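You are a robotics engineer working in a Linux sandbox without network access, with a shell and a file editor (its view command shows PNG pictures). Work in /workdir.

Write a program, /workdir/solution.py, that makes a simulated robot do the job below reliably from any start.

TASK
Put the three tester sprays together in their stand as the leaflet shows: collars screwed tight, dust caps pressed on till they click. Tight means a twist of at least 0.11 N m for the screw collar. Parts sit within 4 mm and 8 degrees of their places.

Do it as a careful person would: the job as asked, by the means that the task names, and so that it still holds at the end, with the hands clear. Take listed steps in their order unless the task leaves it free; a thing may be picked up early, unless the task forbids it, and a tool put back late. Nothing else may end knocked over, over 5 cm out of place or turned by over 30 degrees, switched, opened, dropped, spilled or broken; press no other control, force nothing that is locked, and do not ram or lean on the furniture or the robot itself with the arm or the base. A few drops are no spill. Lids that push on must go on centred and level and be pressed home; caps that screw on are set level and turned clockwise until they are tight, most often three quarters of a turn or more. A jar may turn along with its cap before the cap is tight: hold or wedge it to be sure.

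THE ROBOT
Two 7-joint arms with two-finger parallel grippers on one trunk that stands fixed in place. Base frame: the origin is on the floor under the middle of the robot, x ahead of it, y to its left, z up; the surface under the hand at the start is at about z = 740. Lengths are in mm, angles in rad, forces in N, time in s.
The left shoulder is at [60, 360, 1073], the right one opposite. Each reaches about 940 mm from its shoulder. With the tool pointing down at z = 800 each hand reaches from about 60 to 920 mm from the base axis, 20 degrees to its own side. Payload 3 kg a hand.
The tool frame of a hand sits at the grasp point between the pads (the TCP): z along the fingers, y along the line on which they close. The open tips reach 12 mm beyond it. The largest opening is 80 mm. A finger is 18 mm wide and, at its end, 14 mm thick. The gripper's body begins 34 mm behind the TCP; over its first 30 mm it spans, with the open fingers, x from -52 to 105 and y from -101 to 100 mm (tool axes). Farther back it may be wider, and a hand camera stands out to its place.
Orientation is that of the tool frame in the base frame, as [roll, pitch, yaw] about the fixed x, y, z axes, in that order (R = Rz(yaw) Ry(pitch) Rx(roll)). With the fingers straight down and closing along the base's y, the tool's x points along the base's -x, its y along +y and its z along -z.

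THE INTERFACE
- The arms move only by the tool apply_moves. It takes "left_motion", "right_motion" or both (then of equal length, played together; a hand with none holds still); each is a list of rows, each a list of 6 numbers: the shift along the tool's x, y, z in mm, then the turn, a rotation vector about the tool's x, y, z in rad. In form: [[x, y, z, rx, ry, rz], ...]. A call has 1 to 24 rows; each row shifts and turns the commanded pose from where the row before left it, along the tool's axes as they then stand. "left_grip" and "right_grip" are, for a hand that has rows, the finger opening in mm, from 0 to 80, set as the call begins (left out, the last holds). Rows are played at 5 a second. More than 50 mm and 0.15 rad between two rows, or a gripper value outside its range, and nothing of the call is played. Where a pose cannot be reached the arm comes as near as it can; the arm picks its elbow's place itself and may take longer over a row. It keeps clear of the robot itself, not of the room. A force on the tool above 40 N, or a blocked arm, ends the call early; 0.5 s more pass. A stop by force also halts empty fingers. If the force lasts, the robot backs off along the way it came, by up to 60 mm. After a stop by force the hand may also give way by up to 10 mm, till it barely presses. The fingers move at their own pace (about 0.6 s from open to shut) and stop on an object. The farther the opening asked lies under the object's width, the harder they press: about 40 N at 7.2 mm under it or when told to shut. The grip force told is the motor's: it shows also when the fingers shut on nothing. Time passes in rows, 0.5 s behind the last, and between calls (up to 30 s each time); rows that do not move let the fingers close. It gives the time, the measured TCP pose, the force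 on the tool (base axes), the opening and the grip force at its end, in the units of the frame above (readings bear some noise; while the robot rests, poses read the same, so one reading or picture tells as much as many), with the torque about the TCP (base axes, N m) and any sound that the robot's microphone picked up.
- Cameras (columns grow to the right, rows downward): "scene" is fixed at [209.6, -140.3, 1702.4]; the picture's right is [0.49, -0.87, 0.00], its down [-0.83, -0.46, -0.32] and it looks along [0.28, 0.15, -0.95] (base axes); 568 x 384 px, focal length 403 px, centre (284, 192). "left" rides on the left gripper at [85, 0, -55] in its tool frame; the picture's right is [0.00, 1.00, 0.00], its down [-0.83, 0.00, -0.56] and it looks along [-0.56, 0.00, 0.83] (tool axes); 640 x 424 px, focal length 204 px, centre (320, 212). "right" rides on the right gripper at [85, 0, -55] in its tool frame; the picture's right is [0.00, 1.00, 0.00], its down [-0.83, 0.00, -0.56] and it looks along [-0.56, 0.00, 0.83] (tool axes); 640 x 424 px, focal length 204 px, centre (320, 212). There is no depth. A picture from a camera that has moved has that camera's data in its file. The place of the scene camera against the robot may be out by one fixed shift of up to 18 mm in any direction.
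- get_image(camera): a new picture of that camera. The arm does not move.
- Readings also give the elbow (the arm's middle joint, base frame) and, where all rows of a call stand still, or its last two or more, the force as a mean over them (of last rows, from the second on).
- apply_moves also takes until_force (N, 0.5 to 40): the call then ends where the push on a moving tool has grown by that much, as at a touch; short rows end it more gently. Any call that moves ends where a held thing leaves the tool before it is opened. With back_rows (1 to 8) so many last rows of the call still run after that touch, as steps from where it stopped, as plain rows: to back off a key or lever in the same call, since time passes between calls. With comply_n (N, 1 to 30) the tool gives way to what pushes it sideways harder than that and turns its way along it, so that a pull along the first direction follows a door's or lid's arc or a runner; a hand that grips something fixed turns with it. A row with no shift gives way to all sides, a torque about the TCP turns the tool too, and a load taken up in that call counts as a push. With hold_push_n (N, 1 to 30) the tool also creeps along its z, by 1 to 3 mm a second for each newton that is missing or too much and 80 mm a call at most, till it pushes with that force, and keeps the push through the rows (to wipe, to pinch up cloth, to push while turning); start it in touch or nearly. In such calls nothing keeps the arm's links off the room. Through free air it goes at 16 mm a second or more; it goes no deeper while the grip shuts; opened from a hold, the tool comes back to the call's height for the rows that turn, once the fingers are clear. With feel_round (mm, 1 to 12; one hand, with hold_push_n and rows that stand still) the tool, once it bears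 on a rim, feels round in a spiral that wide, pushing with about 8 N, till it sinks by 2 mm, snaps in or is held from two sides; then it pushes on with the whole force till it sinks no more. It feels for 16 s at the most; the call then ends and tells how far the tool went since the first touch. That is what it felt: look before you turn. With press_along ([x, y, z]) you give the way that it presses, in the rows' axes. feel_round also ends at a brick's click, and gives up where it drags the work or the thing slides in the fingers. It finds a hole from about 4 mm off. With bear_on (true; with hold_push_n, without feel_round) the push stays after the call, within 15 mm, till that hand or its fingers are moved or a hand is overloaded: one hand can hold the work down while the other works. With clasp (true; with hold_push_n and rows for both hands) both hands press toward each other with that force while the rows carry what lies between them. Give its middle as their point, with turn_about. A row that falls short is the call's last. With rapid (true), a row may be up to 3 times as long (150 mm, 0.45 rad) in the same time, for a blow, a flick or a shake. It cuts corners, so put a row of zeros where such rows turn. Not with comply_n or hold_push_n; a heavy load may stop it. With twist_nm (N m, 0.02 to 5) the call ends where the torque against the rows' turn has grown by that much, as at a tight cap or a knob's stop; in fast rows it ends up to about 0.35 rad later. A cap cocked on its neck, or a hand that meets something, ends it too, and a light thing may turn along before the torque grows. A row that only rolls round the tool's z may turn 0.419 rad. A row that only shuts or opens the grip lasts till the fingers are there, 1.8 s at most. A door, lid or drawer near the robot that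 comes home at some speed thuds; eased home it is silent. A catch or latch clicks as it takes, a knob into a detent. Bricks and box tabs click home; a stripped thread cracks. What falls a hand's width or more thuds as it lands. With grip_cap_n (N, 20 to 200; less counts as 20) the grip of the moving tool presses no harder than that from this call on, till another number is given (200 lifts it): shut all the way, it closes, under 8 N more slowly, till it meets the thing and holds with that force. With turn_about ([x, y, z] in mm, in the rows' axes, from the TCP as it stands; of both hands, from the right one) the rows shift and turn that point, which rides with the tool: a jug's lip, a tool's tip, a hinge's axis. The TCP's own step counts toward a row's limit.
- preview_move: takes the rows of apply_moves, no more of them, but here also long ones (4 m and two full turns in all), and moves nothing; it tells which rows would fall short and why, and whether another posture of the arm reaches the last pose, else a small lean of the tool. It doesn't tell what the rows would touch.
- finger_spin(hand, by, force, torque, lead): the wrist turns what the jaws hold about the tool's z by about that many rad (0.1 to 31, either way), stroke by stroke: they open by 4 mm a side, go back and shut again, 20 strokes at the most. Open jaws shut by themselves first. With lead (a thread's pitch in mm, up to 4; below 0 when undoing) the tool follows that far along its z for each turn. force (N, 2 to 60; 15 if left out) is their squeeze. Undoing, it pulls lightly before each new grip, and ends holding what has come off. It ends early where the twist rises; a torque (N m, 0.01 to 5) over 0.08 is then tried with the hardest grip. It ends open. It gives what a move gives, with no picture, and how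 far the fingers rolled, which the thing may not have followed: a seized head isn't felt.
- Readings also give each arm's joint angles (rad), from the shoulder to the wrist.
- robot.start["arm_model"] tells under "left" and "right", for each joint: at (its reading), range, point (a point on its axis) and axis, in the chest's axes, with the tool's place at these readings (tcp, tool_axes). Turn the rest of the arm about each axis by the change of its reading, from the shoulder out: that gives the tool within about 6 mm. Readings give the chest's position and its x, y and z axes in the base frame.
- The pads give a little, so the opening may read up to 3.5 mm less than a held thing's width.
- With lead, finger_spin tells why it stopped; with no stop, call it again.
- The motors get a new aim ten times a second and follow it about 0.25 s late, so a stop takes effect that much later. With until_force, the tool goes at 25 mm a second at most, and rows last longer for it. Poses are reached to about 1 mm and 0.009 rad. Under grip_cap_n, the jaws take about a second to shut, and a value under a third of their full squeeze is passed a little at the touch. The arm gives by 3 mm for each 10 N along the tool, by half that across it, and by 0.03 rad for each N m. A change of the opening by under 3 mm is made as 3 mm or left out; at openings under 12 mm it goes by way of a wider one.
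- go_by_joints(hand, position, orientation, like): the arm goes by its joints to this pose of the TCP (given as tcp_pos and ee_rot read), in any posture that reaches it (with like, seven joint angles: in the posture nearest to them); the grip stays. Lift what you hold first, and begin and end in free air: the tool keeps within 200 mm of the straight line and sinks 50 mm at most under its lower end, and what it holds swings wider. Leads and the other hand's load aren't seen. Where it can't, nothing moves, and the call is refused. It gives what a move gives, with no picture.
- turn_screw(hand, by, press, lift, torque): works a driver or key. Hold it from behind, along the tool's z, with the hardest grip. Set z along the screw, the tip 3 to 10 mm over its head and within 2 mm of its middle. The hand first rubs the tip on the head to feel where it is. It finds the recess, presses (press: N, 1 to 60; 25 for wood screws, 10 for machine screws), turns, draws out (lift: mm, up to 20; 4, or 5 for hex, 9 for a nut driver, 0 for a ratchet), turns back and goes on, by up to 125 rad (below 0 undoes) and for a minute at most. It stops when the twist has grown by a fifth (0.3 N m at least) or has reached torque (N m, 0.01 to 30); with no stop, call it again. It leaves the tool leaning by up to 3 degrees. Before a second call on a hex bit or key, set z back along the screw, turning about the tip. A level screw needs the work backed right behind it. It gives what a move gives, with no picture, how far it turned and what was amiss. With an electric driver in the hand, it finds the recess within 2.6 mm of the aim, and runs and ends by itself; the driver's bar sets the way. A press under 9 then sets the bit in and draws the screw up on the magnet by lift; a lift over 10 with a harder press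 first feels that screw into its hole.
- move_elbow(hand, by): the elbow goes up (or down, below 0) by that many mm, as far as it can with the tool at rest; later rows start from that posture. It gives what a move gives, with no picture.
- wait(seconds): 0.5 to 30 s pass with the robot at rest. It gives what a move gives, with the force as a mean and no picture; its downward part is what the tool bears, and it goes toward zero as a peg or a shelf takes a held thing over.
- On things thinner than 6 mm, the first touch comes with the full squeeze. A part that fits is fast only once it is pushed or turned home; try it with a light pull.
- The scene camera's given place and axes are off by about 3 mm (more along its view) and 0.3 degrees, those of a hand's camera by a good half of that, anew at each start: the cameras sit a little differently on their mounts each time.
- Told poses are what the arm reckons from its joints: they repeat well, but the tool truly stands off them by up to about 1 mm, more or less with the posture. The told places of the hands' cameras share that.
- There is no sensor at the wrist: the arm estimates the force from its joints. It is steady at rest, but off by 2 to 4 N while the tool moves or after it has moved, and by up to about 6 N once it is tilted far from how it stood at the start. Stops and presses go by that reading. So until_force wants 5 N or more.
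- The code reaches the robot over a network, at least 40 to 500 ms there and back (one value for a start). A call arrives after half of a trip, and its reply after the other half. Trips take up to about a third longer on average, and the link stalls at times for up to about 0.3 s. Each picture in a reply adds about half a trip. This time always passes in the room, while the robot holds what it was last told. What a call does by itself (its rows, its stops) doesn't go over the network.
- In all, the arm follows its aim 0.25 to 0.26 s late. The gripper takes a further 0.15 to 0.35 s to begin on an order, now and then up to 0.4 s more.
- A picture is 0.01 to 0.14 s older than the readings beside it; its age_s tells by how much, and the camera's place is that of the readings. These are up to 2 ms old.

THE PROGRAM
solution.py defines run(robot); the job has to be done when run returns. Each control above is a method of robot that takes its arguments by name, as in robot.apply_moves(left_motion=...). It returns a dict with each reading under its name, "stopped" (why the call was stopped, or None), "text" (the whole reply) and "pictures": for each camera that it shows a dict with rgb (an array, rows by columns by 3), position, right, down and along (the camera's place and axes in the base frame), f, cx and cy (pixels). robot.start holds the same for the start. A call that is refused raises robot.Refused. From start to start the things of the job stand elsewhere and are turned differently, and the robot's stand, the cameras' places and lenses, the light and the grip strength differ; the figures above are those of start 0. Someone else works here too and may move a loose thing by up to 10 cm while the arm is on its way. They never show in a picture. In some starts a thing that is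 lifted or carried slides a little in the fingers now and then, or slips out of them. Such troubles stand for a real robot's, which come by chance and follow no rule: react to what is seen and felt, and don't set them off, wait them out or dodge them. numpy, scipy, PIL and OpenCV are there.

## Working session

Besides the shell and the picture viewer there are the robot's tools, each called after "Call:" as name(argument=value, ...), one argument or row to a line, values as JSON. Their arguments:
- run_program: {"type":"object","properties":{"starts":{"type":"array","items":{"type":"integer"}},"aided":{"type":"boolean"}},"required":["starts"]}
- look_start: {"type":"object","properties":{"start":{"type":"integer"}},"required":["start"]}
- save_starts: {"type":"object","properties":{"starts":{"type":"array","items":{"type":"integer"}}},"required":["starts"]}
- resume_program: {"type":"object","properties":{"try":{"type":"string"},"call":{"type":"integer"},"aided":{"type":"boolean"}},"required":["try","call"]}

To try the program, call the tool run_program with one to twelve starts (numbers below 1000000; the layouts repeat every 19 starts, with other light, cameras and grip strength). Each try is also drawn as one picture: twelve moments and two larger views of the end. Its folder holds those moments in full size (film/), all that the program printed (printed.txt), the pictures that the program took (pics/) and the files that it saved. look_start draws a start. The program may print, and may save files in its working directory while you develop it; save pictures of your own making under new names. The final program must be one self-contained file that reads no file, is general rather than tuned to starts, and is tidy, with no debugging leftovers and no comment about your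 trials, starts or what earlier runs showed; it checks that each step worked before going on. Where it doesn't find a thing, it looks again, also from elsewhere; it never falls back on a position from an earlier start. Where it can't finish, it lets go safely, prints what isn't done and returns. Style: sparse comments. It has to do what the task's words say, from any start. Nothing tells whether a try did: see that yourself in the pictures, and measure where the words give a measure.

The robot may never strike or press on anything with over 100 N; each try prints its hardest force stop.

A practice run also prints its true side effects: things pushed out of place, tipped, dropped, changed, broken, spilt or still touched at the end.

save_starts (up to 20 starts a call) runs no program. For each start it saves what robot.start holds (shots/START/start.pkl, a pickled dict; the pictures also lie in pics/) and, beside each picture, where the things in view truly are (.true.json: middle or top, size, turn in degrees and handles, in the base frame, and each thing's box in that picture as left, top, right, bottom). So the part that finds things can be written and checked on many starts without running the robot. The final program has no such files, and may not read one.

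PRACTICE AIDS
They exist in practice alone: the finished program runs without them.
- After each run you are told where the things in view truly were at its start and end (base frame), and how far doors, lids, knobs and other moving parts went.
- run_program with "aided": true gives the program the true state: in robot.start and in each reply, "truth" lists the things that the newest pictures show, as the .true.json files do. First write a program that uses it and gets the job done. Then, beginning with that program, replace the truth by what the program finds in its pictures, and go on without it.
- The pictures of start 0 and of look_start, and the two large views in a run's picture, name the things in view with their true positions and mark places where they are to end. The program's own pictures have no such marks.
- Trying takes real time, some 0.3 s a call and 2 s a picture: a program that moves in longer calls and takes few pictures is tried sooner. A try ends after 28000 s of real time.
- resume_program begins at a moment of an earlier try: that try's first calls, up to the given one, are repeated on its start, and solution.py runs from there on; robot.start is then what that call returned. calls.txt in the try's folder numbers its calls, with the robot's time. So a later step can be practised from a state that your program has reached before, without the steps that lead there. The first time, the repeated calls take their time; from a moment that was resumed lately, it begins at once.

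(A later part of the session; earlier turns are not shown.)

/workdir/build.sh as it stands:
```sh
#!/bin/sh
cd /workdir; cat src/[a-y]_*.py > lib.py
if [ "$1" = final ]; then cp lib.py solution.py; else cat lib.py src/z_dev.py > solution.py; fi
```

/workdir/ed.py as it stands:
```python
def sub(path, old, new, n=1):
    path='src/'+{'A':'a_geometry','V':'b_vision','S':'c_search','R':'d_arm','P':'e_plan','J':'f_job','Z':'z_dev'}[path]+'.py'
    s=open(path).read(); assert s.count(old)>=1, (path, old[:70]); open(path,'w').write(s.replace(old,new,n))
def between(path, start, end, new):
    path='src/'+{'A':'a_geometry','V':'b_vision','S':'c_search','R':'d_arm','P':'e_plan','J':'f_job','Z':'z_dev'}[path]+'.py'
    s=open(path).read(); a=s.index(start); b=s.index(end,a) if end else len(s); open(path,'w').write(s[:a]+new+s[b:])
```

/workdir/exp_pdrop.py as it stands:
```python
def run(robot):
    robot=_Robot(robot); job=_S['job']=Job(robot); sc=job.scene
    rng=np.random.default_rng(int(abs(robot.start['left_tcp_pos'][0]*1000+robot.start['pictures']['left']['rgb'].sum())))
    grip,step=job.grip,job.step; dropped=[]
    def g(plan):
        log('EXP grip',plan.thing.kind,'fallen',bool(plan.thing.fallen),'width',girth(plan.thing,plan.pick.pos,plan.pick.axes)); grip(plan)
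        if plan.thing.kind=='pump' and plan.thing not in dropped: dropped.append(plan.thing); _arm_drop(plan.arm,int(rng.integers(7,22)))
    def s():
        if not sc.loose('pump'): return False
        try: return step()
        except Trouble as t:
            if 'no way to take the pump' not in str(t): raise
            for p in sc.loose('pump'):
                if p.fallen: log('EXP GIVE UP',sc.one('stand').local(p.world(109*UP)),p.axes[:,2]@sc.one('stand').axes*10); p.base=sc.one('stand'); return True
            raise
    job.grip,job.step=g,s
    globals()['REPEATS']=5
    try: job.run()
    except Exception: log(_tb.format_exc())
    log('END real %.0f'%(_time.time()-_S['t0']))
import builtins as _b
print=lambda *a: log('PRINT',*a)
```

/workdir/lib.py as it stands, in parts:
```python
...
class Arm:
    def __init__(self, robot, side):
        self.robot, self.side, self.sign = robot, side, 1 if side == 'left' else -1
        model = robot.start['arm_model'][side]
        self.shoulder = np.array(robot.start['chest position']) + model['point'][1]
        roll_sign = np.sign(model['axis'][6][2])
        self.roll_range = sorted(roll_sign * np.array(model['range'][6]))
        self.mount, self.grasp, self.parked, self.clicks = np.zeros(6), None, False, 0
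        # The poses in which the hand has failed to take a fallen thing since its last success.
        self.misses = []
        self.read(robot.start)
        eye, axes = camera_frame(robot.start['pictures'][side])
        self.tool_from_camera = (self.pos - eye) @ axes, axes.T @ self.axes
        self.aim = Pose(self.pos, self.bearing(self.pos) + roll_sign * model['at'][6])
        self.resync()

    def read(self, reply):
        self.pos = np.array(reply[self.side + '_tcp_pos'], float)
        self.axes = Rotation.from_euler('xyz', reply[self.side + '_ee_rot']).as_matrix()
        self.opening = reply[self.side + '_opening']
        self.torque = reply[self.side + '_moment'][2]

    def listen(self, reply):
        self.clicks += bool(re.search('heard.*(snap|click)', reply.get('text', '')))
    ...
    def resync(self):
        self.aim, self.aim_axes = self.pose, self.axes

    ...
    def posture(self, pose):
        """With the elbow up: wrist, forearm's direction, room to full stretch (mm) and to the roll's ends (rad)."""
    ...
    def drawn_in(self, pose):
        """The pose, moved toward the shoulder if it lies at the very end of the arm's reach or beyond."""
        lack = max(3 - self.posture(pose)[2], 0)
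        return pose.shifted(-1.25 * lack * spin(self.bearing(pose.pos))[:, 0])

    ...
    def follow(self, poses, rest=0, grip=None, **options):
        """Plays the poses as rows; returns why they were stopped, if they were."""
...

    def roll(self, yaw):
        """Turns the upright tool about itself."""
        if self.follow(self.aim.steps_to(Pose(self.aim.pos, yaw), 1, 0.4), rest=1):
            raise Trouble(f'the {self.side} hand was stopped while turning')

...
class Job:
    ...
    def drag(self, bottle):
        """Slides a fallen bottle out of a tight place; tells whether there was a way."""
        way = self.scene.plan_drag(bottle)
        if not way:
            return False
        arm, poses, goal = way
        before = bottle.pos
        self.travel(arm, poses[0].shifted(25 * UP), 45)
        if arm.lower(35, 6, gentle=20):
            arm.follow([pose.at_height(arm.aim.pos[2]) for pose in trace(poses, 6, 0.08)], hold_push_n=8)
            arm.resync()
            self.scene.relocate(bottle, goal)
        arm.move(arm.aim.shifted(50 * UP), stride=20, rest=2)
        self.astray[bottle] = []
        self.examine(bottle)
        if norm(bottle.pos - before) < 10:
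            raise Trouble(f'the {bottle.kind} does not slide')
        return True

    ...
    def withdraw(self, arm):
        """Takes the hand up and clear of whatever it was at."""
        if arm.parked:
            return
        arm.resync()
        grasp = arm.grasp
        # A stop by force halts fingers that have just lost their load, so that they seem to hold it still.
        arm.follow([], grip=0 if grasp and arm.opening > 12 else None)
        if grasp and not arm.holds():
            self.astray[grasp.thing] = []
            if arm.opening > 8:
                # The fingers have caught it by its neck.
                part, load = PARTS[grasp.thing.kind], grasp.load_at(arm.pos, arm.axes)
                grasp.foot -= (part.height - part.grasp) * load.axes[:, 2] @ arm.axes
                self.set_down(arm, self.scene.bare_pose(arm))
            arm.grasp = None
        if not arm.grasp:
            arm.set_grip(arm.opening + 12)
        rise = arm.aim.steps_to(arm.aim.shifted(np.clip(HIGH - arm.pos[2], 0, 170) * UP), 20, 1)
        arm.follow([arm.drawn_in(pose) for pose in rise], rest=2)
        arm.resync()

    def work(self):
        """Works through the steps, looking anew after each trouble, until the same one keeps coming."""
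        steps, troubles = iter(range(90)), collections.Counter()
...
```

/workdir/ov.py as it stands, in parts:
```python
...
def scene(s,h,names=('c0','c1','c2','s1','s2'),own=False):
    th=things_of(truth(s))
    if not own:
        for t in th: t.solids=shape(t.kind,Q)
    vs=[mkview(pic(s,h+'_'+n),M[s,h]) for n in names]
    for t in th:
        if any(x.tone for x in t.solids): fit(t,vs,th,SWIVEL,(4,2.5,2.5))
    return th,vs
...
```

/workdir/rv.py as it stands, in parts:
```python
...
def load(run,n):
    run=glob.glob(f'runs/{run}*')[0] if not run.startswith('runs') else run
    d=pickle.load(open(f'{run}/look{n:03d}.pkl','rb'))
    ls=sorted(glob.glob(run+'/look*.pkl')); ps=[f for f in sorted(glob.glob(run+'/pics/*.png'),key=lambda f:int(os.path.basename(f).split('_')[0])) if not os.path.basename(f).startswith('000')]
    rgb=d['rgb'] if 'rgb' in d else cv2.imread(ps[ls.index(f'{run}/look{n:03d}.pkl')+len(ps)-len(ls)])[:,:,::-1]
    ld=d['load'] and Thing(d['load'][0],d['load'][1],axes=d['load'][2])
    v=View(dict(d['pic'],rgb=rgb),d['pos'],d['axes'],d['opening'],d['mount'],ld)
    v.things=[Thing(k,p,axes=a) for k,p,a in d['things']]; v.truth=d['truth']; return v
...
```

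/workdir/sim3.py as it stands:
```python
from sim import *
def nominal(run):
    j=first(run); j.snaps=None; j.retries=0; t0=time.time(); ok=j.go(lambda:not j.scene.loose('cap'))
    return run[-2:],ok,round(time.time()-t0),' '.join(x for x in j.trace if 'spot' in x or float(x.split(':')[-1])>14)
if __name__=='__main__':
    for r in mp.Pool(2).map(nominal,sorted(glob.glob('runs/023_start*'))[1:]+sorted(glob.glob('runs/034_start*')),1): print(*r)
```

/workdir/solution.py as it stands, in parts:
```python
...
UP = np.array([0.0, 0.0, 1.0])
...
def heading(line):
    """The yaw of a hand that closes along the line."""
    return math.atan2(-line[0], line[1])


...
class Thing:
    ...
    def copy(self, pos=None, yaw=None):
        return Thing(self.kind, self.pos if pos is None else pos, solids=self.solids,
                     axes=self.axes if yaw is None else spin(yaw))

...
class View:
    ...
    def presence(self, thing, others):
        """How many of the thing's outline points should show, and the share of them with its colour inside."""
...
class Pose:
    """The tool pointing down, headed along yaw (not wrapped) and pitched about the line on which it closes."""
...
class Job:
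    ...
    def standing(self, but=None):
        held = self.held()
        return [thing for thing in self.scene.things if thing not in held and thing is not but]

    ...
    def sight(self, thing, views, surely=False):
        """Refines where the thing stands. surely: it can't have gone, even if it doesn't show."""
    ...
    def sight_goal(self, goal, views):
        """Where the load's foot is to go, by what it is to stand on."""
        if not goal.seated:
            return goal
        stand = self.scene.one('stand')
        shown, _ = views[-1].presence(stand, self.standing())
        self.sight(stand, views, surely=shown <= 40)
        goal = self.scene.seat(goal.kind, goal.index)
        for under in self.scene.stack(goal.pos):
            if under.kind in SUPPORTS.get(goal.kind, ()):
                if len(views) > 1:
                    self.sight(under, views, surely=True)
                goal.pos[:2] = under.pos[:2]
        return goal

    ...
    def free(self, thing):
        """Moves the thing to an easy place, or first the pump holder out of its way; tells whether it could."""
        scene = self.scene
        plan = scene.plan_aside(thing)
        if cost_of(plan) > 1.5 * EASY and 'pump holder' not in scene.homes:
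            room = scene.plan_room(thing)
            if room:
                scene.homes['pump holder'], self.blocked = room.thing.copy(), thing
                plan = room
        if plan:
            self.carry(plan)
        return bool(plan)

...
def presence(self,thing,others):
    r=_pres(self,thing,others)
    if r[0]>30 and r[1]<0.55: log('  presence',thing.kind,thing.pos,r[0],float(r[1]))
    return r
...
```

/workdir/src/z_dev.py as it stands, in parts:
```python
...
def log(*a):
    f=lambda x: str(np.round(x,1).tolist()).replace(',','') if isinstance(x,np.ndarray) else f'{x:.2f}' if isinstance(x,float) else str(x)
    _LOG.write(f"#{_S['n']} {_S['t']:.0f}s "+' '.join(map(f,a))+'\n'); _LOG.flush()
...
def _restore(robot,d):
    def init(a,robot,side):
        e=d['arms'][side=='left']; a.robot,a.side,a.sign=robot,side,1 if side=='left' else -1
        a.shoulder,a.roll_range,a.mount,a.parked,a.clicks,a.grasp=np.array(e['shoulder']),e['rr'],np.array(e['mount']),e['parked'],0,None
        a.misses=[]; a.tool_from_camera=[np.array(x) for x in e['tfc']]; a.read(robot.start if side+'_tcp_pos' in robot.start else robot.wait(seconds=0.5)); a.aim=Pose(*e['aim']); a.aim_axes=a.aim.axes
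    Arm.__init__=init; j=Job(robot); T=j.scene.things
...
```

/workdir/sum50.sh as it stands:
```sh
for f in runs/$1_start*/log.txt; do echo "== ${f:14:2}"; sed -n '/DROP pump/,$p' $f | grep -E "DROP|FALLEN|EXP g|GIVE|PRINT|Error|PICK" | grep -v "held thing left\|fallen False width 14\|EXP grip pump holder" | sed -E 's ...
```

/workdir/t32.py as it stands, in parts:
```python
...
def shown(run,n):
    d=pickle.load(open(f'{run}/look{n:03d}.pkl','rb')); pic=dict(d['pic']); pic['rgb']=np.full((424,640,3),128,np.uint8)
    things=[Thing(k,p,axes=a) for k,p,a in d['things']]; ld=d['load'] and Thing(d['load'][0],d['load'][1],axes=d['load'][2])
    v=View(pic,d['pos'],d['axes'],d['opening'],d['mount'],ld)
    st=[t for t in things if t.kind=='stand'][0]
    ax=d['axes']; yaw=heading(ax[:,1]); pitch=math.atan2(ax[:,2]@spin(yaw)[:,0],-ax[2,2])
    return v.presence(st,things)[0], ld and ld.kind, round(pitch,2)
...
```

```bash
cd /workdir && export OMP_NUM_THREADS=1 && ls -d runs/04* | tr '\n' ' '; cat > t33.py <<'E'
exec(open('t32.py').read().split('out=[]')[0])
out=[]
for run in sorted(glob.glob('runs/04[3-6]_start*')+glob.glob('runs/03[4-9]_start*')):
    if not os.path.exists(run+'/log.txt'): continue
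    for l in open(run+'/log.txt'):
        m=re.match(r'#(\d+) .*locate stand ([12]) (\w+) n (\d+) sh (\S+) (\S+) d \[(\S+) (\S+)\]',l)
        if m and os.path.exists(f'{run}/look{int(m[1]):03d}.pkl'):
            try: s,k,p=shown(run,int(m[1]))
            except Exception as e: continue
            out.append((s,k,p,m[2],m[3],m[4],m[5],m[6],round(math.hypot(float(m[7]),float(m[8])),1),run[5:],m[1]))
out.sort(key=lambda o:o[0]); print(len(out))
for o in out[:30]: print(*o)
for k in {o[1] for o in out}: print(k,sum(o[1]==k for o in out),np.percentile([o[0] for o in out if o[1]==k],[0,5,25,50]))
E
python3 t33.py
```

```text
runs/040_start68 runs/041_start68 runs/042_start72 runs/042_start73 runs/042_start74 runs/042_start75 runs/042_start76 runs/042_start77 runs/042_start78 runs/042_start79 runs/042_start80 runs/042_start81 runs/043_start74 runs/044_start75 runs/045_start82 runs/045_start83 runs/045_start84 runs/045_start85 runs/045_start86 runs/045_start87 runs/045_start88 runs/045_start89 runs/045_start90 runs/045_start91 runs/045_start92 runs/045_start93 runs/046_start84 runs/046_start90 runs/047_start100 runs/047_start101 runs/047_start102 runs/047_start103 runs/047_start94 runs/047_start95 runs/047_start96 runs/047_start97 runs/047_start98 runs/047_start99 runs/048_start94 runs/048_start95 runs/048_start98 runs/049_start94 runs/049_start95 runs/049_start96 902
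334 purple -0.0 2 True 864 0.86 0.83 0.1 035_start52 75
345 cap -0.01 1 True 209 0.49 0.50 1.4 035_start57 254
347 purple 0.0 2 True 867 0.86 0.81 0.1 039_start61 166
351 orange 0.0 2 True 919 0.89 0.92 0.0 034_start49 154
354 purple -0.0 2 True 871 0.88 0.84 0.0 039_start62 92
354 purple -0.0 2 True 883 0.88 0.87 0.1 039_start63 87
355 purple 0.0 2 True 911 0.89 0.87 0.1 039_start71 94
356 purple 0.0 2 True 902 0.89 0.91 0.1 035_start55 161
358 collar -0.0 1 True 303 0.88 0.88 0.7 035_start59 252
359 purple -0.0 2 True 948 0.92 0.92 0.1 034_start45 115
360 collar 0.0 1 True 304 0.89 0.89 2.4 039_start65 241
361 orange 0.0 2 True 880 0.85 0.82 0.1 034_start44 58
362 cap -0.01 1 True 309 0.89 0.89 0.8 039_start61 472
363 collar 0.0 1 True 313 0.83 0.83 1.8 034_start41 206
369 purple -0.0 2 True 753 0.81 0.80 0.0 034_start49 171
372 purple -0.01 2 True 942 0.90 0.92 0.0 046_start90 75
373 cap 0.0 1 True 341 0.92 0.92 2.2 034_start41 318
374 collar -0.0 1 True 318 0.87 0.87 1.5 039_start66 274
375 purple -0.0 2 True 957 0.91 0.93 0.1 034_start43 60
376 purple 0.0 2 True 913 0.88 0.81 0.1 035_start59 73
378 cap -0.0 1 True 343 0.89 0.89 1.4 039_start60 318
380 collar -0.0 1 True 399 0.90 0.90 1.4 035_start58 269
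381 collar -0.0 1 True 336 0.87 0.87 1.3 039_start61 377
382 collar 0.0 1 True 340 0.86 0.86 0.4 034_start50 231
385 collar 0.0 1 True 335 0.88 0.88 0.6 035_start42 235
386 cap 0.0 1 True 363 0.90 0.90 0.4 035_start42 487
386 collar 0.0 1 True 325 0.84 0.84 0.2 039_start70 210
387 collar -0.0 1 True 316 0.94 0.94 2.7 034_start46 218
389 collar -0.0 1 True 255 0.59 0.60 0.9 035_start57 124
391 collar -0.01 1 True 305 0.91 0.91 1.9 035_start51 257
pump 204 [412.  487.9 820.5 922. ]
cap 194 [345.   436.4  681.25 968.  ]
green 74 [ 417.   528.8 1207.5 1523.5]
None 18 [502.   524.95 538.25 552.  ]
sign 72 [648.   679.   714.75 811.5 ]
collar 198 [358.   388.7  859.75 986.  ]
purple 74 [334.   354.65 435.25 563.5 ]
orange 68 [351.   401.95 436.75 460.  ]
```

```bash
cd /workdir && export OMP_NUM_THREADS=1 && for s in 78 80 81 83 84; do echo == $s; awk '/PLACE pump/{p=1} /PICK|SURVEY/{p=0} p' runs/050_start$s/log.txt | grep -E "locate (stand|purple|green|orange) |SINK|TOUCH" | sed -E 's/ at \[[^]]*\]//; s/ tilt.*//; s/ dyaw.*//; s/^#([0-9]+) [0-9]+s +/\1 /; s/F \[.*//; s/\{.*\}//' | cut -c1-110 | head -24; done
```

```text
== 78
133 locate stand 1 True n 483 sh 0.95 0.95 d [0.4 -1.4] 0.1 TRUE[-1.4 0.8 0.0]
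135 locate stand 2 True n 1294 sh 0.89 0.85 d [-0.0 0.0] 0.0 TRUE[-1.3 0.8 0.0]
135 locate purple 2 True n 202 sh 0.91 0.98 d [1.1 1.9] -0.4 TRUE[-1.2 0.5 0.0]
135 SINK  real 583
137 l 17  [672.4 5.1 888.9] yaw 2.767 
182 r 21  [472.6 -181.7 771.0] yaw -2.768 
199 locate stand 1 True n 98 sh 0.74 0.75 d [-0.9 -0.1] 0.3 TRUE[-0.0 -0.5 0.0]
201 locate stand 2 True n 86 sh 0.71 0.50 d [0.1 1.6] -0.2 TRUE[-0.1 -2.1 0.0]
201 locate green 2 True n 162 sh 0.85 0.92 d [-0.4 0.1] 0.0 TRUE[0.1 -2.0 0.0]
201 SINK  real 823
204 r 17  [667.9 -71.0 888.7] yaw -0.058 
248 r 21  [429.2 -170.5 756.1] yaw -3.039 
266 locate stand 1 False n 0 sh 0.00 1.00 d [0.0 0.0] 0.0 TRUE[-0.7 -0.7 0.0]
270 locate stand 1 False n 0 sh 0.00 1.00 d [0.0 0.0] 0.0 TRUE[-0.7 -0.7 0.0]
274 locate stand 1 False n 0 sh 0.00 1.00 d [0.0 0.0] 0.0 TRUE[-0.7 -0.7 0.0]
278 locate stand 1 False n 0 sh 0.00 1.00 d [0.0 0.0] 0.0 TRUE[-0.7 -0.7 0.0]
282 locate stand 1 False n 0 sh 0.00 1.00 d [0.0 0.0] 0.0 TRUE[-0.7 -0.7 0.0]
286 l 21  [553.2 -113.7 868.6] yaw 1.857 
== 80
137 l 21  [516.4 -211.4 771.0] yaw 2.730 
154 locate stand 1 True n 34 sh 0.55 0.58 d [0.2 -1.7] -0.9 TRUE[0.8 1.1 0.0]
156 locate stand 2 True n 271 sh 0.87 0.89 d [1.0 -0.3] 0.7 TRUE[-0.1 1.4 0.0]
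156 locate purple 2 True n 183 sh 0.89 0.93 d [-0.6 -1.1] 1.8 TRUE[-0.7 1.1 0.0]
156 SINK  real 610
159 r 17  [711.9 -17.7 887.3] yaw -0.806 
232 locate stand 1 True n 795 sh 0.86 0.86 d [0.4 -1.5] 0.1 TRUE[0.6 0.8 0.0]
234 locate stand 2 True n 1715 sh 0.86 0.86 d [0.1 -0.0] 0.0 TRUE[0.5 0.8 0.0]
234 locate green 2 True n 197 sh 0.86 0.86 d [-0.1 -0.4] -1.1 TRUE[0.2 0.9 0.0]
234 SINK  real 859
235 l 17  [693.7 -95.6 888.0] yaw 2.533 
== 81
170 l 21  [506.0 -227.1 770.5] yaw 0.553 
190 locate stand 1 True n 204 sh 0.77 0.77 d [0.7 -2.4] -2.5 TRUE[-1.7 2.7 0.0]
192 locate stand 2 True n 383 sh 0.73 0.41 d [-3.1 1.6] 2.6 TRUE[1.4 1.1 0.0]
192 locate purple 2 True n 144 sh 0.79 0.83 d [1.5 -0.2] 0.2 TRUE[1.4 1.4 0.0]
192 SINK  real 745
195 l 17  [559.0 73.7 890.5] yaw -1.471 
243 l 12  [625.4 398.2 861.1] yaw -3.028 
275 l 21  [628.3 -210.0 755.4] yaw 2.382 
292 locate stand 1 True n 58 sh 0.53 0.55 d [-11.5 -3.2] 1.3 TRUE[10.4 3.2 0.0]
294 locate stand 2 False n 21 sh 0.15 0.22 d [0.0 0.0] 0.0 TRUE[10.4 3.2 0.0]
298 locate stand 1 True n 58 sh 0.34 0.36 d [7.0 2.1] -8.6 TRUE[3.4 1.0 0.0]
300 locate stand 2 False n 86 sh 0.45 0.29 d [0.0 0.0] 0.0 TRUE[3.4 1.0 0.0]
304 locate stand 1 True n 44 sh 0.36 0.38 d [-3.0 -0.4] 9.7 TRUE[6.3 1.4 0.0]
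306 locate stand 2 False n 55 sh 0.37 0.24 d [0.0 0.0] 0.0 TRUE[6.3 1.4 0.0]
310 locate stand 1 True n 55 sh 0.38 0.40 d [-0.1 -0.0] 7.9 TRUE[6.4 1.5 0.0]
312 locate stand 2 True n 64 sh 0.34 0.38 d [-0.8 3.9] 0.6 TRUE[7.2 -2.4 0.0]
312 locate green 2 True n 99 sh 0.60 0.64 d [10.1 -1.5] -8.4 TRUE[-0.6 -2.4 0.0]
312 SINK  real 1114
314 r 17  [565.3 -5.4 888.8] yaw 0.285 
330 locate stand 1 True n 220 sh 0.78 0.79 d [10.1 3.0] -10.7 TRUE[-2.9 -5.4 0.0]
332 locate stand 2 True n 266 sh 0.96 1.00 d [0.9 -6.3] -0.3 TRUE[-3.8 0.9 0.0]
332 locate green 2 False n 25 sh 0.33 0.24 d [0.0 0.0] 0.0 TRUE[-12.5 5.1 0.0]
332 SINK  real 1177
335 r 17  [570.8 -11.4 995.1] yaw -0.085 
== 83
142 l 12  [494.7 352.0 860.6] yaw -3.119 
259 l 21  [573.4 -58.0 770.4] yaw 1.704 
279 locate stand 1 True n 146 sh 0.57 0.58 d [-0.1 -0.2] 2.8 TRUE[1.2 0.7 0.0]
281 locate stand 2 True n 267 sh 0.60 0.59 d [-3.5 3.7] 2.4 TRUE[4.7 -3.1 0.0]
281 locate purple 2 False n 18 sh 0.10 0.07 d [0.0 0.0] 0.0 TRUE[12.8 -4.4 0.0]
281 SINK  real 1028
283 l 17  [666.4 201.4 979.3] yaw -1.440 
286 l 17  [666.0 198.7 979.3] yaw -1.430 
289 l 17  [662.8 201.8 902.4] yaw -1.433 
326 r 21  [555.3 -60.1 755.5] yaw -2.150 
344 locate stand 1 False n 0 sh 0.00 1.00 d [0.0 0.0] 0.0 TRUE[1.2 0.5 0.0]
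348 locate stand 1 False n 0 sh 0.00 1.00 d [0.0 0.0] 0.0 TRUE[1.2 0.5 0.0]
352 locate stand 1 False n 0 sh 0.00 1.00 d [0.0 0.0] 0.0 TRUE[1.2 0.5 0.0]
356 locate stand 1 False n 0 sh 0.00 1.00 d [0.0 0.0] 0.0 TRUE[1.2 0.5 0.0]
360 locate stand 1 False n 0 sh 0.00 1.00 d [0.0 0.0] 0.0 TRUE[1.2 0.5 0.0]
364 l 21  [552.1 -55.4 867.8] yaw 2.211 
== 84
154 l 21  [492.1 -0.6 770.1] yaw -2.485 
172 locate stand 1 True n 71 sh 0.63 0.65 d [1.9 0.6] -0.2 TRUE[-0.9 -1.1 0.0]
174 locate stand 2 True n 277 sh 0.86 0.84 d [0.7 -2.7] 0.5 TRUE[-1.6 1.6 0.0]
174 locate purple 2 True n 160 sh 0.96 0.92 d [1.3 -0.1] -0.2 TRUE[-0.8 0.7 0.0]
174 SINK  real 712
177 r 17  [671.2 -8.3 888.8] yaw -0.330 
218 locate stand 1 True n 531 sh 0.87 0.87 d [0.1 1.1] -0.1 TRUE[0.9 -1.6 0.0]
220 locate stand 2 True n 1310 sh 0.83 0.81 d [-0.3 -0.4] 0.0 TRUE[1.2 -1.3 0.0]
220 locate green 2 True n 173 sh 0.88 0.91 d [-0.2 -0.4] -0.9 TRUE[1.2 0.2 0.0]
220 SINK  real 844
221 l 17  [675.1 -87.8 888.5] yaw 2.613 
260 locate stand 1 True n 690 sh 0.72 0.73 d [-0.5 0.7] -0.1 TRUE[1.5 -1.1 0.0]
262 locate stand 2 True n 1344 sh 0.70 0.68 d [0.1 -0.1] 0.0 TRUE[1.4 -1.1 0.0]
262 locate orange 2 True n 187 sh 0.83 0.82 d [2.0 -1.8] 0.6 TRUE[0.8 0.3 0.0]
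262 SINK  real 953
264 l 17  [672.9 -165.8 894.0] yaw 2.618 
```

```bash
cd /workdir && export OMP_NUM_THREADS=1 && PYTHONPATH=. python3 - <<'E'
from ed import *
sub('J',"""        shown, _ = views[-1].presence(stand, self.standing())
        self.sight(stand, views, surely=shown <= 40)
""","""        # To a hand that holds its load from the side, too little of the stand may show to go by.
        if views[-1].presence(stand, self.standing())[0] > 300:
            self.sight(stand, views)
""")
E
./build.sh; ls runs/050_start82/state19*; cat > exp_stuck.py <<'E'
def run(robot):
    s=robot.start
    def show(r): print(np.round(r['left_tcp_pos']),np.round(r['left_ee_rot'],2),r['left_joint angles'],r['left_elbow'],r.get('stopped'),r.get('time'))
    show(s); print(s['text'][:900]); print(s['arm_model']['left']['range'] if 'arm_model' in s else list(s))
    pos=np.array(s['left_tcp_pos']); ax=Rotation.from_euler('xyz',s['left_ee_rot']).as_matrix()
    up=(np.array([0,0,150.])@ax).tolist()
    print(robot.preview_move(left_motion=[up+[0,0,0]])['text'][:600])
    goal=Pose(pos+150*UP,heading(ax[:,1]))
    try:
        r=robot.go_by_joints(hand='left',position=goal.pos.tolist(),orientation=Rotation.from_matrix(goal.axes).as_euler('xyz').tolist(),like=[0.185,0.075,0.077,2.112,-0.007,0.953,0.267]); show(r); print(r['text'][-500:])
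    except robot.Refused as e: print('refused',e)
    r=robot.apply_moves(left_motion=[[-20,0,0,0,0,0.1]]*4); show(r)
E
cat exp_stuck.py >> solution.py
```

```text
runs/050_start82/state193s.json
runs/050_start82/state194w.json
runs/050_start82/state198w.json
```

Call:
resume_program(
  try="050_start82",
  call=194,
  aided=true,
)

```text
start 82: the program ran to its end; ended at 418 s after 3 calls; force stops 0; side effects: none; picture: runs/051_start82/film.png
truly, at the start (base frame, mm): tester stand middle [602.0, 124.0, 758.0], turned -88.0 degrees; purple spray bottle middle [408.0, 38.0, 799.0], turned 51.0 degrees; mist pump middle [510.0, 316.0, 823.0], turned -93.0 degrees; green spray bottle middle [642.0, -64.0, 799.0], turned -157.0 degrees; mist pump middle [558.0, 313.0, 823.0], turned -93.0 degrees; orange spray bottle middle [472.0, -36.0, 799.0], turned 150.0 degrees; mist pump middle [606.0, 310.0, 823.0], turned -93.0 degrees; tester sign middle [481.0, 106.0, 767.0], turned -89.0 degrees; screw collar middle [783.0, 314.0, 752.0], turned 20.0 degrees; dust cap middle [425.0, 293.0, 756.0], turned 150.0 degrees; screw collar middle [420.0, -103.0, 752.0], turned 35.0 degrees; dust cap middle [409.0, 211.0, 756.0], turned 131.0 degrees; screw collar middle [511.0, -120.0, 752.0], turned 38.0 degrees; dust cap middle [731.0, 154.0, 756.0], turned 162.0 degrees; pump holder middle [558.0, 313.0, 801.0], turned -93.0 degrees; laundry bar carton middle [459.0, 415.0, 749.0], turned -90.0 degrees
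truly, at the end (base frame, mm): tester stand middle [602.0, 124.0, 758.0], turned -88.0 degrees; purple spray bottle middle [611.0, 203.0, 809.0], turned 92.0 degrees; mist pump middle [546.0, 286.0, 754.0], turned 50.0 degrees; green spray bottle middle [614.0, 125.0, 809.0], turned -87.0 degrees; mist pump middle [558.0, 313.0, 823.0], turned -93.0 degrees; orange spray bottle middle [616.0, 47.0, 809.0], turned 92.0 degrees; mist pump middle [606.0, 310.0, 823.0], turned -93.0 degrees; tester sign middle [481.0, 106.0, 767.0], turned -89.0 degrees; screw collar middle [586.0, -122.0, 752.0], turned 40.0 degrees; dust cap middle [425.0, 293.0, 756.0], turned 150.0 degrees; screw collar middle [420.0, -103.0, 752.0], turned 35.0 degrees; dust cap middle [409.0, 211.0, 756.0], turned 131.0 degrees; screw collar middle [511.0, -120.0, 752.0], turned 38.0 degrees; dust cap middle [623.0, -66.0, 756.0], turned 13.0 degrees; pump holder middle [558.0, 313.0, 801.0], turned -93.0 degrees; cistern blocks carton middle [599.0, 415.0, 749.0], turned -90.0 degrees
truly, parts that move: green mailer right front ear turns from 90 (shut) to 0 (open) degrees: -0 at the start, -0 to -0 on the way, -0 at the end; green mailer front wall turns from 90 (shut) to 0 (open) degrees: 0 at the start, 0 to 0 on the way, 0 at the end
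[478. 295. 895.] [-3.13  0.29 -2.64] [2.859, -0.295, -2.429, 2.309, 2.304, -0.564, -1.543] [221.0, 349.9, 1357.0] None 410.9
time: 410.9
left_tcp_pos: [477.5, 294.8, 895.1]
left_ee_rot: [-3.13, 0.293, -2.641]
left_contact_force: [1.5, 0.6, 0.9]
left_moment: [-0.09, 0.28, 0.04]
left_opening: 64.7
left_finger_force: 0.1
left_joint angles: [2.859, -0.295, -2.429, 2.309, 2.304, -0.564, -1.543]
left_elbow: [221.0, 349.9, 1357.0]
left hand out of reach, approached as far as the arm can: row 5 (row 5: joint 1, 6 at its end (1 is at the shoulder); short by 7.0 mm and 0.07 rad)
right_tcp_pos: [330.3, -580.5, 1080.3]
right_ee_rot: [3.14, -0.002, 2.647]
right_contact_force: [0.3, 0.4, 0.9]
right_moment: [0.06, -0.08, 0.12]
right_opening: 80.1
right_finger_force: 0.0
right_joint angles: [-0.812, -0.641, 0.117, 2.646, 0.079, 1.136, -0.257]
right_elbow: [-18.0, -264.1, 1374.9]
left joints allow a turn about the tool's z of: [2.094, -3.491]
chest position: [0.4, -0.1, 1073.0]
chest axes: [[1.0, -0.0001, -0.0001], [0.0001, 1.
[[-2.86234, 2.86234], [-1.72788, 1.72788], [-2.86234, 2.86234], [0.10472, 3.03687], [-2.86234, 2.86234], [-0.57596, 3.12414], [-3.64774, 2.07694]]
left hand would fall short: row 1 (row 1: joint 1, 6 at its end (1 is at the shoulder); short by 135.0 mm and 0.017 rad; another posture of the arm reaches the last pose)
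[ 477.  295. 1045.] [-3.14 -0.   -2.64] [0.143, -0.347, 0.01, 2.512, 0.01, 0.977, 0.646] [30.1, 362.9, 1398.0] None 416.1
t_joint angles: [0.143, -0.347, 0.01, 2.512, 0.01, 0.977, 0.646]
left_elbow: [30.1, 362.9, 1398.0]
right_tcp_pos: [330.2, -580.4, 1080.4]
right_ee_rot: [3.14, -0.002, 2.647]
right_contact_force: [-0.9, 1.1, -0.2]
right_moment: [-0.07, -0.12, 0.03]
right_opening: 80.1
right_finger_force: 0.1
right_joint angles: [-0.812, -0.641, 0.115, 2.646, 0.077, 1.136, -0.258]
right_elbow: [-18.0, -264.1, 1374.9]
chest position: [0.3, 0.0, 1073.0]
chest axes: [[1.0, 0.0, 0.0], [0.0, 1.0, 0.0], [0.0, 0.0, 1.0]]
[ 553.  322. 1045.] [-3.14 -0.   -3.05] [0.154, -0.129, -0.077, 2.288, -0.009, 0.984, 0.175] [102.0, 360.0, 1397.0] None 417.5
```

```bash
cd /workdir && export OMP_NUM_THREADS=1 && PYTHONPATH=. python3 - <<'E'
from ed import *
sub('R',"""        self.mount, self.grasp, self.parked, self.clicks = np.zeros(6), None, False, 0
""","""        self.joint_ranges, self.easy_joints = np.array(model['range']), list(model['at'])
        self.mount, self.grasp, self.parked, self.clicks = np.zeros(6), None, False, 0
""")
sub('R',"""        self.torque = reply[self.side + '_moment'][2]
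""","""        self.torque = reply[self.side + '_moment'][2]
        self.joints = np.array(reply[self.side + '_joint angles'])
""")
sub('R',"""    def roll(self, yaw):
""","""    def jammed(self):
        \"\"\"Whether a joint other than the wrist's roll stands at the end of its range.\"\"\"
        return abs(self.joint_ranges - self.joints[:, None])[:6].min() < 0.03

    def unwind(self):
        \"\"\"Goes by the joints to the pose aimed at, into an easy posture.\"\"\"
        angles = Rotation.from_matrix(self.aim.axes).as_euler('xyz')
        try:
            self.read(self.robot.go_by_joints(hand=self.side, position=self.aim.pos.tolist(),
                                              orientation=angles.tolist(), like=self.easy_joints))
        except self.robot.Refused as refusal:
            print(f'The {self.side} arm keeps its posture: {refusal}')

    def roll(self, yaw):
""")
sub('J',"""        arm.resync()
        grasp = arm.grasp
""","""        arm.resync()
        grasp, jammed = arm.grasp, arm.jammed()
""")
sub('J',"""        arm.follow([arm.drawn_in(pose) for pose in rise], rest=2)
        arm.resync()
""","""        arm.follow([arm.drawn_in(pose) for pose in rise], rest=2)
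        if jammed and not arm.grasp:
            arm.unwind()
        arm.resync()
""")
sub('Z',"a.misses=[];","a.misses=[]; a.joint_ranges=np.array(robot.start['arm_model'][side]['range']); a.easy_joints=[0.185,0.075,0.077,2.112,-0.007,0.953,0.267];")
E
cat res.sh; cat res.py; python3 -c "
import pickle,glob
s=pickle.load(open(glob.glob('shots/*/start.pkl')[0],'rb')); print(s['arm_model']['left']['at'], s['left_joint angles'], s['arm_model']['right']['at'], s['right_joint angles'], type(s['arm_model']['left']['at'][0]))"
```

```text
#!/bin/sh
# res.sh statefile [extra python]: dev build that resumes from that state
./build.sh; (echo "RESUME=__import__('json').loads(r'''$(cat $1)''')"; echo "$2") >> solution.py
# res.py state.json : dev build that resumes from a saved state
import sys,json,os
os.system('./build.sh'); d=json.load(open(sys.argv[1])); d['trouble']=sys.argv[1].endswith('w.json')
s=open('solution.py').read().replace('RESUME=None\n','RESUME='+repr(d)+'\n'); open('solution.py','w').write(s); print('call',d['n'])
[0.17331, -0.00401, 0.07941, 2.04186, 0.00052, 1.10375, 0.25255] [0.173, -0.003, 0.079, 2.042, 0.0, 1.103, 0.253] [0.08604, -0.13352, 0.07505, 2.1286, 0.01117, 1.14686, 0.15638] [0.086, -0.134, 0.075, 2.129, 0.01, 1.147, 0.157] <class 'float'>
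```

```bash
cd /workdir && export OMP_NUM_THREADS=1 && python3 res.py runs/050_start82/state194w.json && awk 'length>120' lib.py | head
```

```text
call 194
```

Call:
resume_program(
  try="050_start82",
  call=194,
  aided=true,
)

```text
start 82: the program ran to its end; ended at 1322 s after 483 calls; force stops 0; side effects: none; picture: runs/052_start82/film.png
truly, at the start (base frame, mm): tester stand middle [602.0, 124.0, 758.0], turned -88.0 degrees; purple spray bottle middle [408.0, 38.0, 799.0], turned 51.0 degrees; mist pump middle [510.0, 316.0, 823.0], turned -93.0 degrees; green spray bottle middle [642.0, -64.0, 799.0], turned -157.0 degrees; mist pump middle [558.0, 313.0, 823.0], turned -93.0 degrees; orange spray bottle middle [472.0, -36.0, 799.0], turned 150.0 degrees; mist pump middle [606.0, 310.0, 823.0], turned -93.0 degrees; tester sign middle [481.0, 106.0, 767.0], turned -89.0 degrees; screw collar middle [783.0, 314.0, 752.0], turned 20.0 degrees; dust cap middle [425.0, 293.0, 756.0], turned 150.0 degrees; screw collar middle [420.0, -103.0, 752.0], turned 35.0 degrees; dust cap middle [409.0, 211.0, 756.0], turned 131.0 degrees; screw collar middle [511.0, -120.0, 752.0], turned 38.0 degrees; dust cap middle [731.0, 154.0, 756.0], turned 162.0 degrees; pump holder middle [558.0, 313.0, 801.0], turned -93.0 degrees; laundry bar carton middle [459.0, 415.0, 749.0], turned -90.0 degrees
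truly, at the end (base frame, mm): tester stand middle [603.0, 124.0, 758.0], turned -88.0 degrees; purple spray bottle middle [613.0, 203.0, 809.0], turned 90.0 degrees; green spray bottle middle [615.0, 125.0, 809.0], turned -89.0 degrees; orange spray bottle middle [618.0, 47.0, 809.0], turned 91.0 degrees; tester sign middle [575.0, 123.0, 767.0], turned -88.0 degrees; screw collar middle [618.0, 47.0, 869.0], turned 58.0 degrees; dust cap middle [618.0, 47.0, 889.0], turned 75.0 degrees; screw collar middle [615.0, 125.0, 869.0], turned 31.0 degrees; dust cap middle [615.0, 125.0, 889.0], turned 125.0 degrees; screw collar middle [613.0, 203.0, 869.0], turned 36.0 degrees; dust cap middle [613.0, 203.0, 889.0], turned 34.0 degrees; green mailer right front ear middle [426.0, 592.0, 741.0], turned to -0.0 degrees (shut 90.0, open 0.0); green mailer front wall middle [425.0, 695.0, 741.0], turned to 0.0 degrees (shut 90.0, open 0.0); green mailer right outer wall middle [510.0, 581.0, 741.0], turned to -0.0 degrees (shut 90.0, open 0.0); green mailer right wall top middle [510.0, 547.0, 741.0], turned to 0.0 degrees (shut 90.0, open 0.0); green mailer right inner wall middle [510.0, 514.0, 741.0], turned to 0.0 degrees (shut 90.0, open 0.0)
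truly, parts that move: green mailer right front ear turns from 90 (shut) to 0 (open) degrees: -0 at the start, -0 to -0 on the way, -0 at the end; green mailer front wall turns from 90 (shut) to 0 (open) degrees: 0 at the start, 0 to 0 on the way, 0 at the end; green mailer right outer wall turns from 90 (shut) to 0 (open) degrees: -0 at the start, -0 to -0 on the way, -0 at the end; green mailer right wall top turns from 90 (shut) to 0 (open) degrees: 0 at the start, 0 to 0 on the way, 0 at the end; green mailer right inner wall turns from 90 (shut) to 0 (open) degrees: 0 at the start, 0 to 0 on the way, 0 at the end
Trouble: resumed.
Trouble: the left arm was stopped: stopped in row 3 (left hand): the held thing left the tool; the commanded pose is now the measured one.
Trouble: the pump is not where it was set down.
All parts are in place.
```

```bash
cd /workdir && grep -nE "PRINT|PICK|EXAMINE|FALLEN|SET_DOWN|like" runs/052_start82/log.txt | cut -c1-200 | head -40; grep -n "not where it was set down" -B22 runs/052_start82/log.txt | cut -c1-220 | head -30
```

```text
4:#198 419s     l 0 {'hand': 'left', 'position': [477.5, 294.8, 1045.0], 'orientation': [-3.141592653589793, 0.29303561355966523, -2.644348393374064], 'like': [0.185, 0.075, 0.077, 2.112, -0.007, 0.95
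22:#211 438s PICK pump holder left cost 2 at [559. 315. 740.] yaw -3 pitch 0 to [559. 315. 740.] spot real 37
34:#227 470s PICK pump holder left cost 0 at [560. 314. 740.] yaw -4 pitch 0 to [660. 494. 740.] spot real 67
67:#251 509s   FALLEN pump 6 [462.5 263.4 742.2] tilt 85 TRUE[0.9 -0.1 0.3] dyaw 2.1 tilt 85
68:#251 509s EXAMINE pump real 112
71:#256 538s   FALLEN pump 8 [462.6 263.7 741.6] tilt 85 TRUE[0.9 -0.1 0.3] dyaw 6.5 tilt 85
72:#256 538s PICK pump holder left cost 0 at [552. 310. 740.] yaw -3 pitch 0 to [560. 314. 740.] spot real 146
84:#272 575s PICK pump holder left cost 0 at [560. 316. 740.] yaw -4 pitch 0 to [660. 336. 740.] spot real 185
96:#288 601s PICK pump left cost 5 at [463. 264. 742.] yaw -5 pitch 0 to [362.  54. 751.] spot real 214
103:#296 616s SET_DOWN  real 226
106:#300 626s EXAMINE pump real 234
109:#305 639s   FALLEN pump 2 [358.4 53.6 746.3] tilt 86 TRUE[2.0 0.8 -2.9] dyaw -12.1 tilt 85
110:#305 639s PICK pump right cost 21 at [358.  54. 746.] yaw 131 pitch 10 to [612. 203. 760.] seat real 244
124:#324 672s PICK pump left cost 4 at [614. 202. 760.] yaw -15 pitch 0 to [420. -15. 740.] spot real 277
160:#358 726s   FALLEN pump 6 [432.5 -29.3 742.0] tilt 85 TRUE[-0.8 0.1 0.1] dyaw 29.5 tilt 85
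161:#358 726s EXAMINE pump real 336
164:#363 747s   FALLEN pump 8 [432.2 -28.9 741.5] tilt 85 TRUE[-0.4 -0.3 0.8] dyaw 27.2 tilt 85
165:#363 747s PICK pump left cost 18 at [432. -29. 742.] yaw -49 pitch 28 to [612. 203. 760.] seat real 355
181:#379 781s PICK pump holder left cost 0 at [661. 338. 740.] yaw -5 pitch 0 to [560. 316. 740.] spot real 393
193:#395 802s PICK pump left cost 5 at [559. 315. 754.] yaw -4 pitch 0 to [613. 125. 760.] seat real 426
209:#412 835s PICK pump left cost 5 at [607. 311. 754.] yaw -34 pitch 0 to [616.  47. 760.] seat real 471
225:#428 865s PICK collar left cost 0 at [ 512. -120.  740.] yaw -45 pitch 0 to [611. 203. 863.] seat real 508
260:#472 958s PICK collar left cost 0 at [ 420. -102.  740.] yaw -50 pitch 0 to [614. 125. 863.] seat real 629
295:#515 1051s PICK collar left cost 1 at [ 587. -122.  740.] yaw -70 pitch 0 to [616.  47. 863.] seat real 761
330:#559 1143s PICK cap left cost 0 at [623. -66. 740.] yaw -39 pitch 0 to [611. 203. 874.] seat real 961
351:#581 1186s PICK cap left cost 0 at [409. 211. 740.] yaw -10 pitch 0 to [614. 125. 874.] seat real 1033
373:#605 1225s PICK cap left cost 5 at [425. 293. 740.] yaw 50 pitch 0 to [616.  47. 874.] seat real 1085
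403:#644 1277s PICK sign left cost 13 at [481. 107. 750.] yaw -89 pitch -72 to [575. 124. 750.] seat real 1151
114-#312 651s     r 10 {'until_force': 8} [442.1 -42.8 756.9] yaw -0.862 F [-1.0 0.4 0.8] Mz 0.31 op 28.00 
115-#313 653s     r 1 {'grip': 0.0} [442.2 -42.7 756.9] yaw -0.862 F [-0.8 0.6 0.8] Mz 0.32 op 12.60 
116-#314 654s PLACE pump real 256
117-#316 658s   inhand pump n dfoot [0.0 0.0 0.0] dpitch 0.0 before TRUE[1.1 1.9 0.9] dyaw after TRUE[1.1 1.9 0.9] dyaw -58.6 tilt 1
118-#318 661s   inhand pump n dfoot [0.0 0.0 0.0] dpitch 0.0 before TRUE[2.2 1.5 0.5] dyaw after TRUE[2.2 1.5 0.5] dyaw -58.9 tilt 0
119-#318 661s   locate purple 2 True n 164 sh 0.91 0.92 d [-0.1 -2.0] 0.7 at [611.3 201.4 750.0] TRUE[-0.3 1.6 0.0] dyaw -0.1 tilt 0
120-#318 661s SINK  real 266
121-#321 670s     r 17 {'until_force': 6} [609.3 203.1 888.0] yaw -0.323 F [0.1 -0.4 -0.7] Mz 0.05 op 12.60 stopped in row 16 (right hand): TOUCH
122-#322 670s     r 1 {'grip': 23.0} [609.3 203.1 887.9] yaw -0.323 F [0.3 -0.2 -1.2] Mz 0.06 op 22.70 
123-#324 672s   locate pump 1 True n 74 sh 0.96 0.96 d [-0.6 -1.7] 0.5 at [613.0 200.2 760.0] TRUE[0.0 1.8 0.0] dyaw -58.8 tilt 0
124-#324 672s PICK pump left cost 4 at [614. 202. 760.] yaw -15 pitch 0 to [420. -15. 740.] spot real 277
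125-#327 683s     l 13 {'grip': 36.0} [612.3 201.8 934.9] yaw -2.002 F [2.6 -0.2 0.4] Mz 0.05 op 36.10 
126-#328 683s   locate pump 1 True n 74 sh 0.94 0.94 d [0.2 -0.3] 0.0 at [613.7 201.6 760.0] TRUE[-0.7 0.4 0.0] dyaw -58.3 tilt 0
127-#330 686s   locate pump 2 True n 154 sh 0.91 0.86 d [0.2 0.3] 0.0 at [613.9 201.9 760.0] TRUE[-0.9 0.1 0.0] dyaw -58.3 tilt 0
128-#332 689s     l 7 {'until_force': 8} [614.5 201.8 887.9] yaw 2.880 F [1.7 -1.2 0.5] Mz 0.14 op 36.10 
129-#333 690s     l 1 {'grip': 0.0} [614.0 201.7 887.8] yaw 2.880 F [1.2 -1.1 0.7] Mz 0.11 op 12.90 
130-#334 692s PLACE pump real 293
131-#336 695s   inhand pump n dfoot [0.0 0.0 0.0] dpitch 0.0 before TRUE[-0.0 -1.0 -0.3] d after TRUE[-0.0 -1.0 -0.3] dyaw -58.4 tilt 0
132-#338 697s   inhand pump n dfoot [0.0 0.0 0.0] dpitch 0.0 before TRUE[-0.9 0.2 0.6] dya after TRUE[-0.9 0.2 0.6] dyaw -58.4 tilt 0
133-#339 700s     l 12 {'until_force': 6} [420.2 -14.3 867.8] yaw 2.358 F [1.8 0.0 1.2] Mz 0.08 op 12.90 stopped in row 9 (left hand): TOUCH
134-#340 701s     l 1 {'grip': 23.0} [420.3 -14.4 867.8] yaw 2.358 F [1.9 -0.3 0.4] Mz 0.09 op 23.00 
135-#342 702s   locate pump 1 False n 27 sh 0.18 0.20 d [0.0 0.0] 0.0 at [419.9 -14.3 740.0] TRUE[-32.9 37.3 -61.0] dyaw -73.4 tilt 85
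136:#342 702s TROUBLE in place the pump is not where it was set down
```

View /workdir/runs/052_start82/film.png

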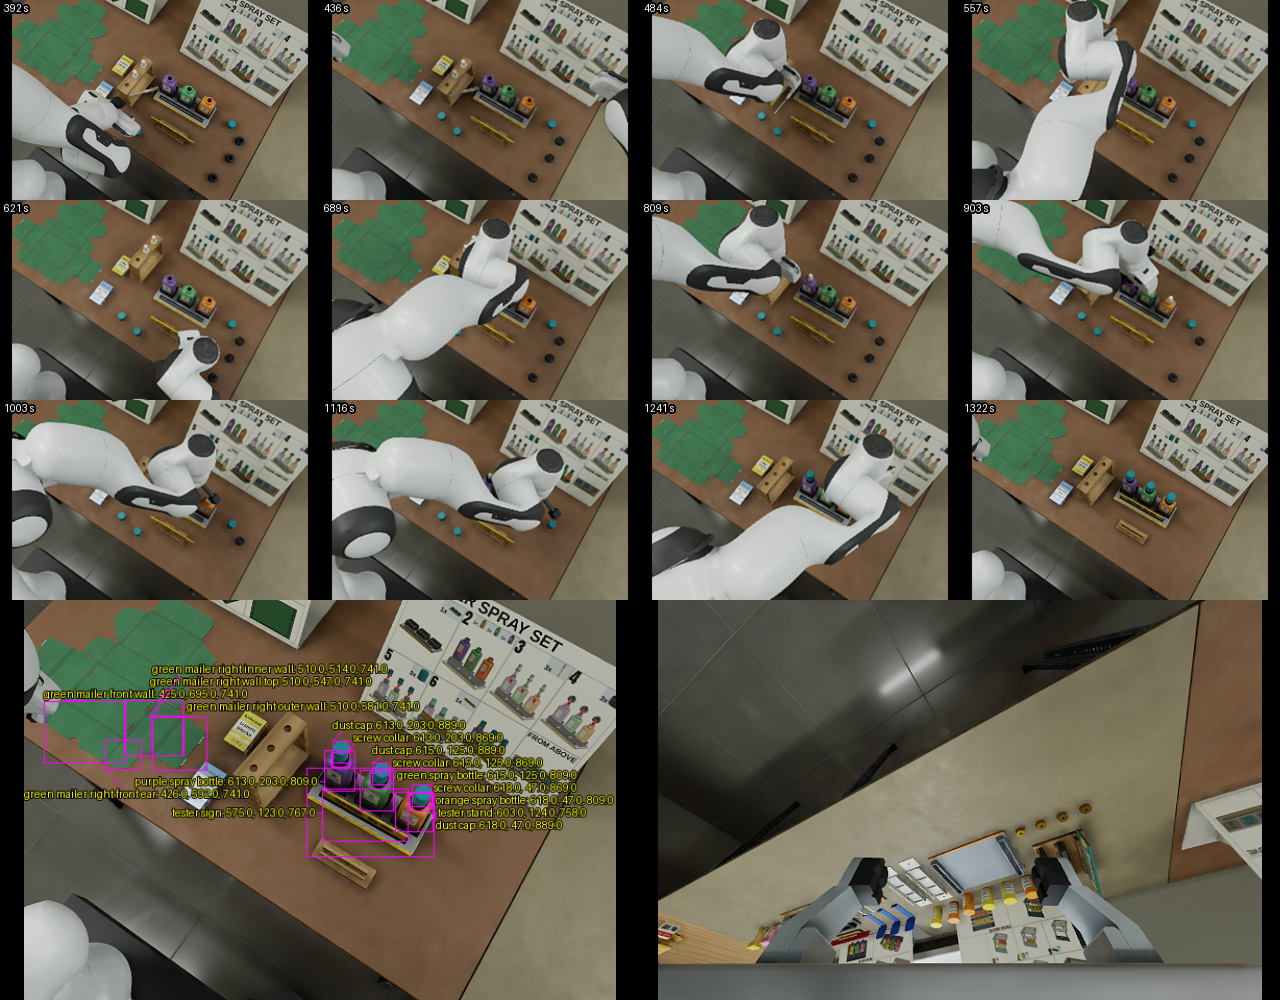

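```bash
cd /workdir && export OMP_NUM_THREADS=1 && PYTHONPATH=. python3 - <<'E'
from ed import *
sub('J',"""                scene.homes['pump holder'], self.blocked = room.thing.copy(), thing
                plan = room
""","""                scene.homes['pump holder'], self.blocked = room.thing.copy(), None if thing.fallen else thing
                plan = room
""")
E
./build.sh; grep -n "Arm.__new__\|misses" sim.py | head; (python3 sim3.py > sim3_053.txt 2>&1 &) ; sleep 5; cat exp_pdrop.py >> solution.py
```

```text
(no output)
```

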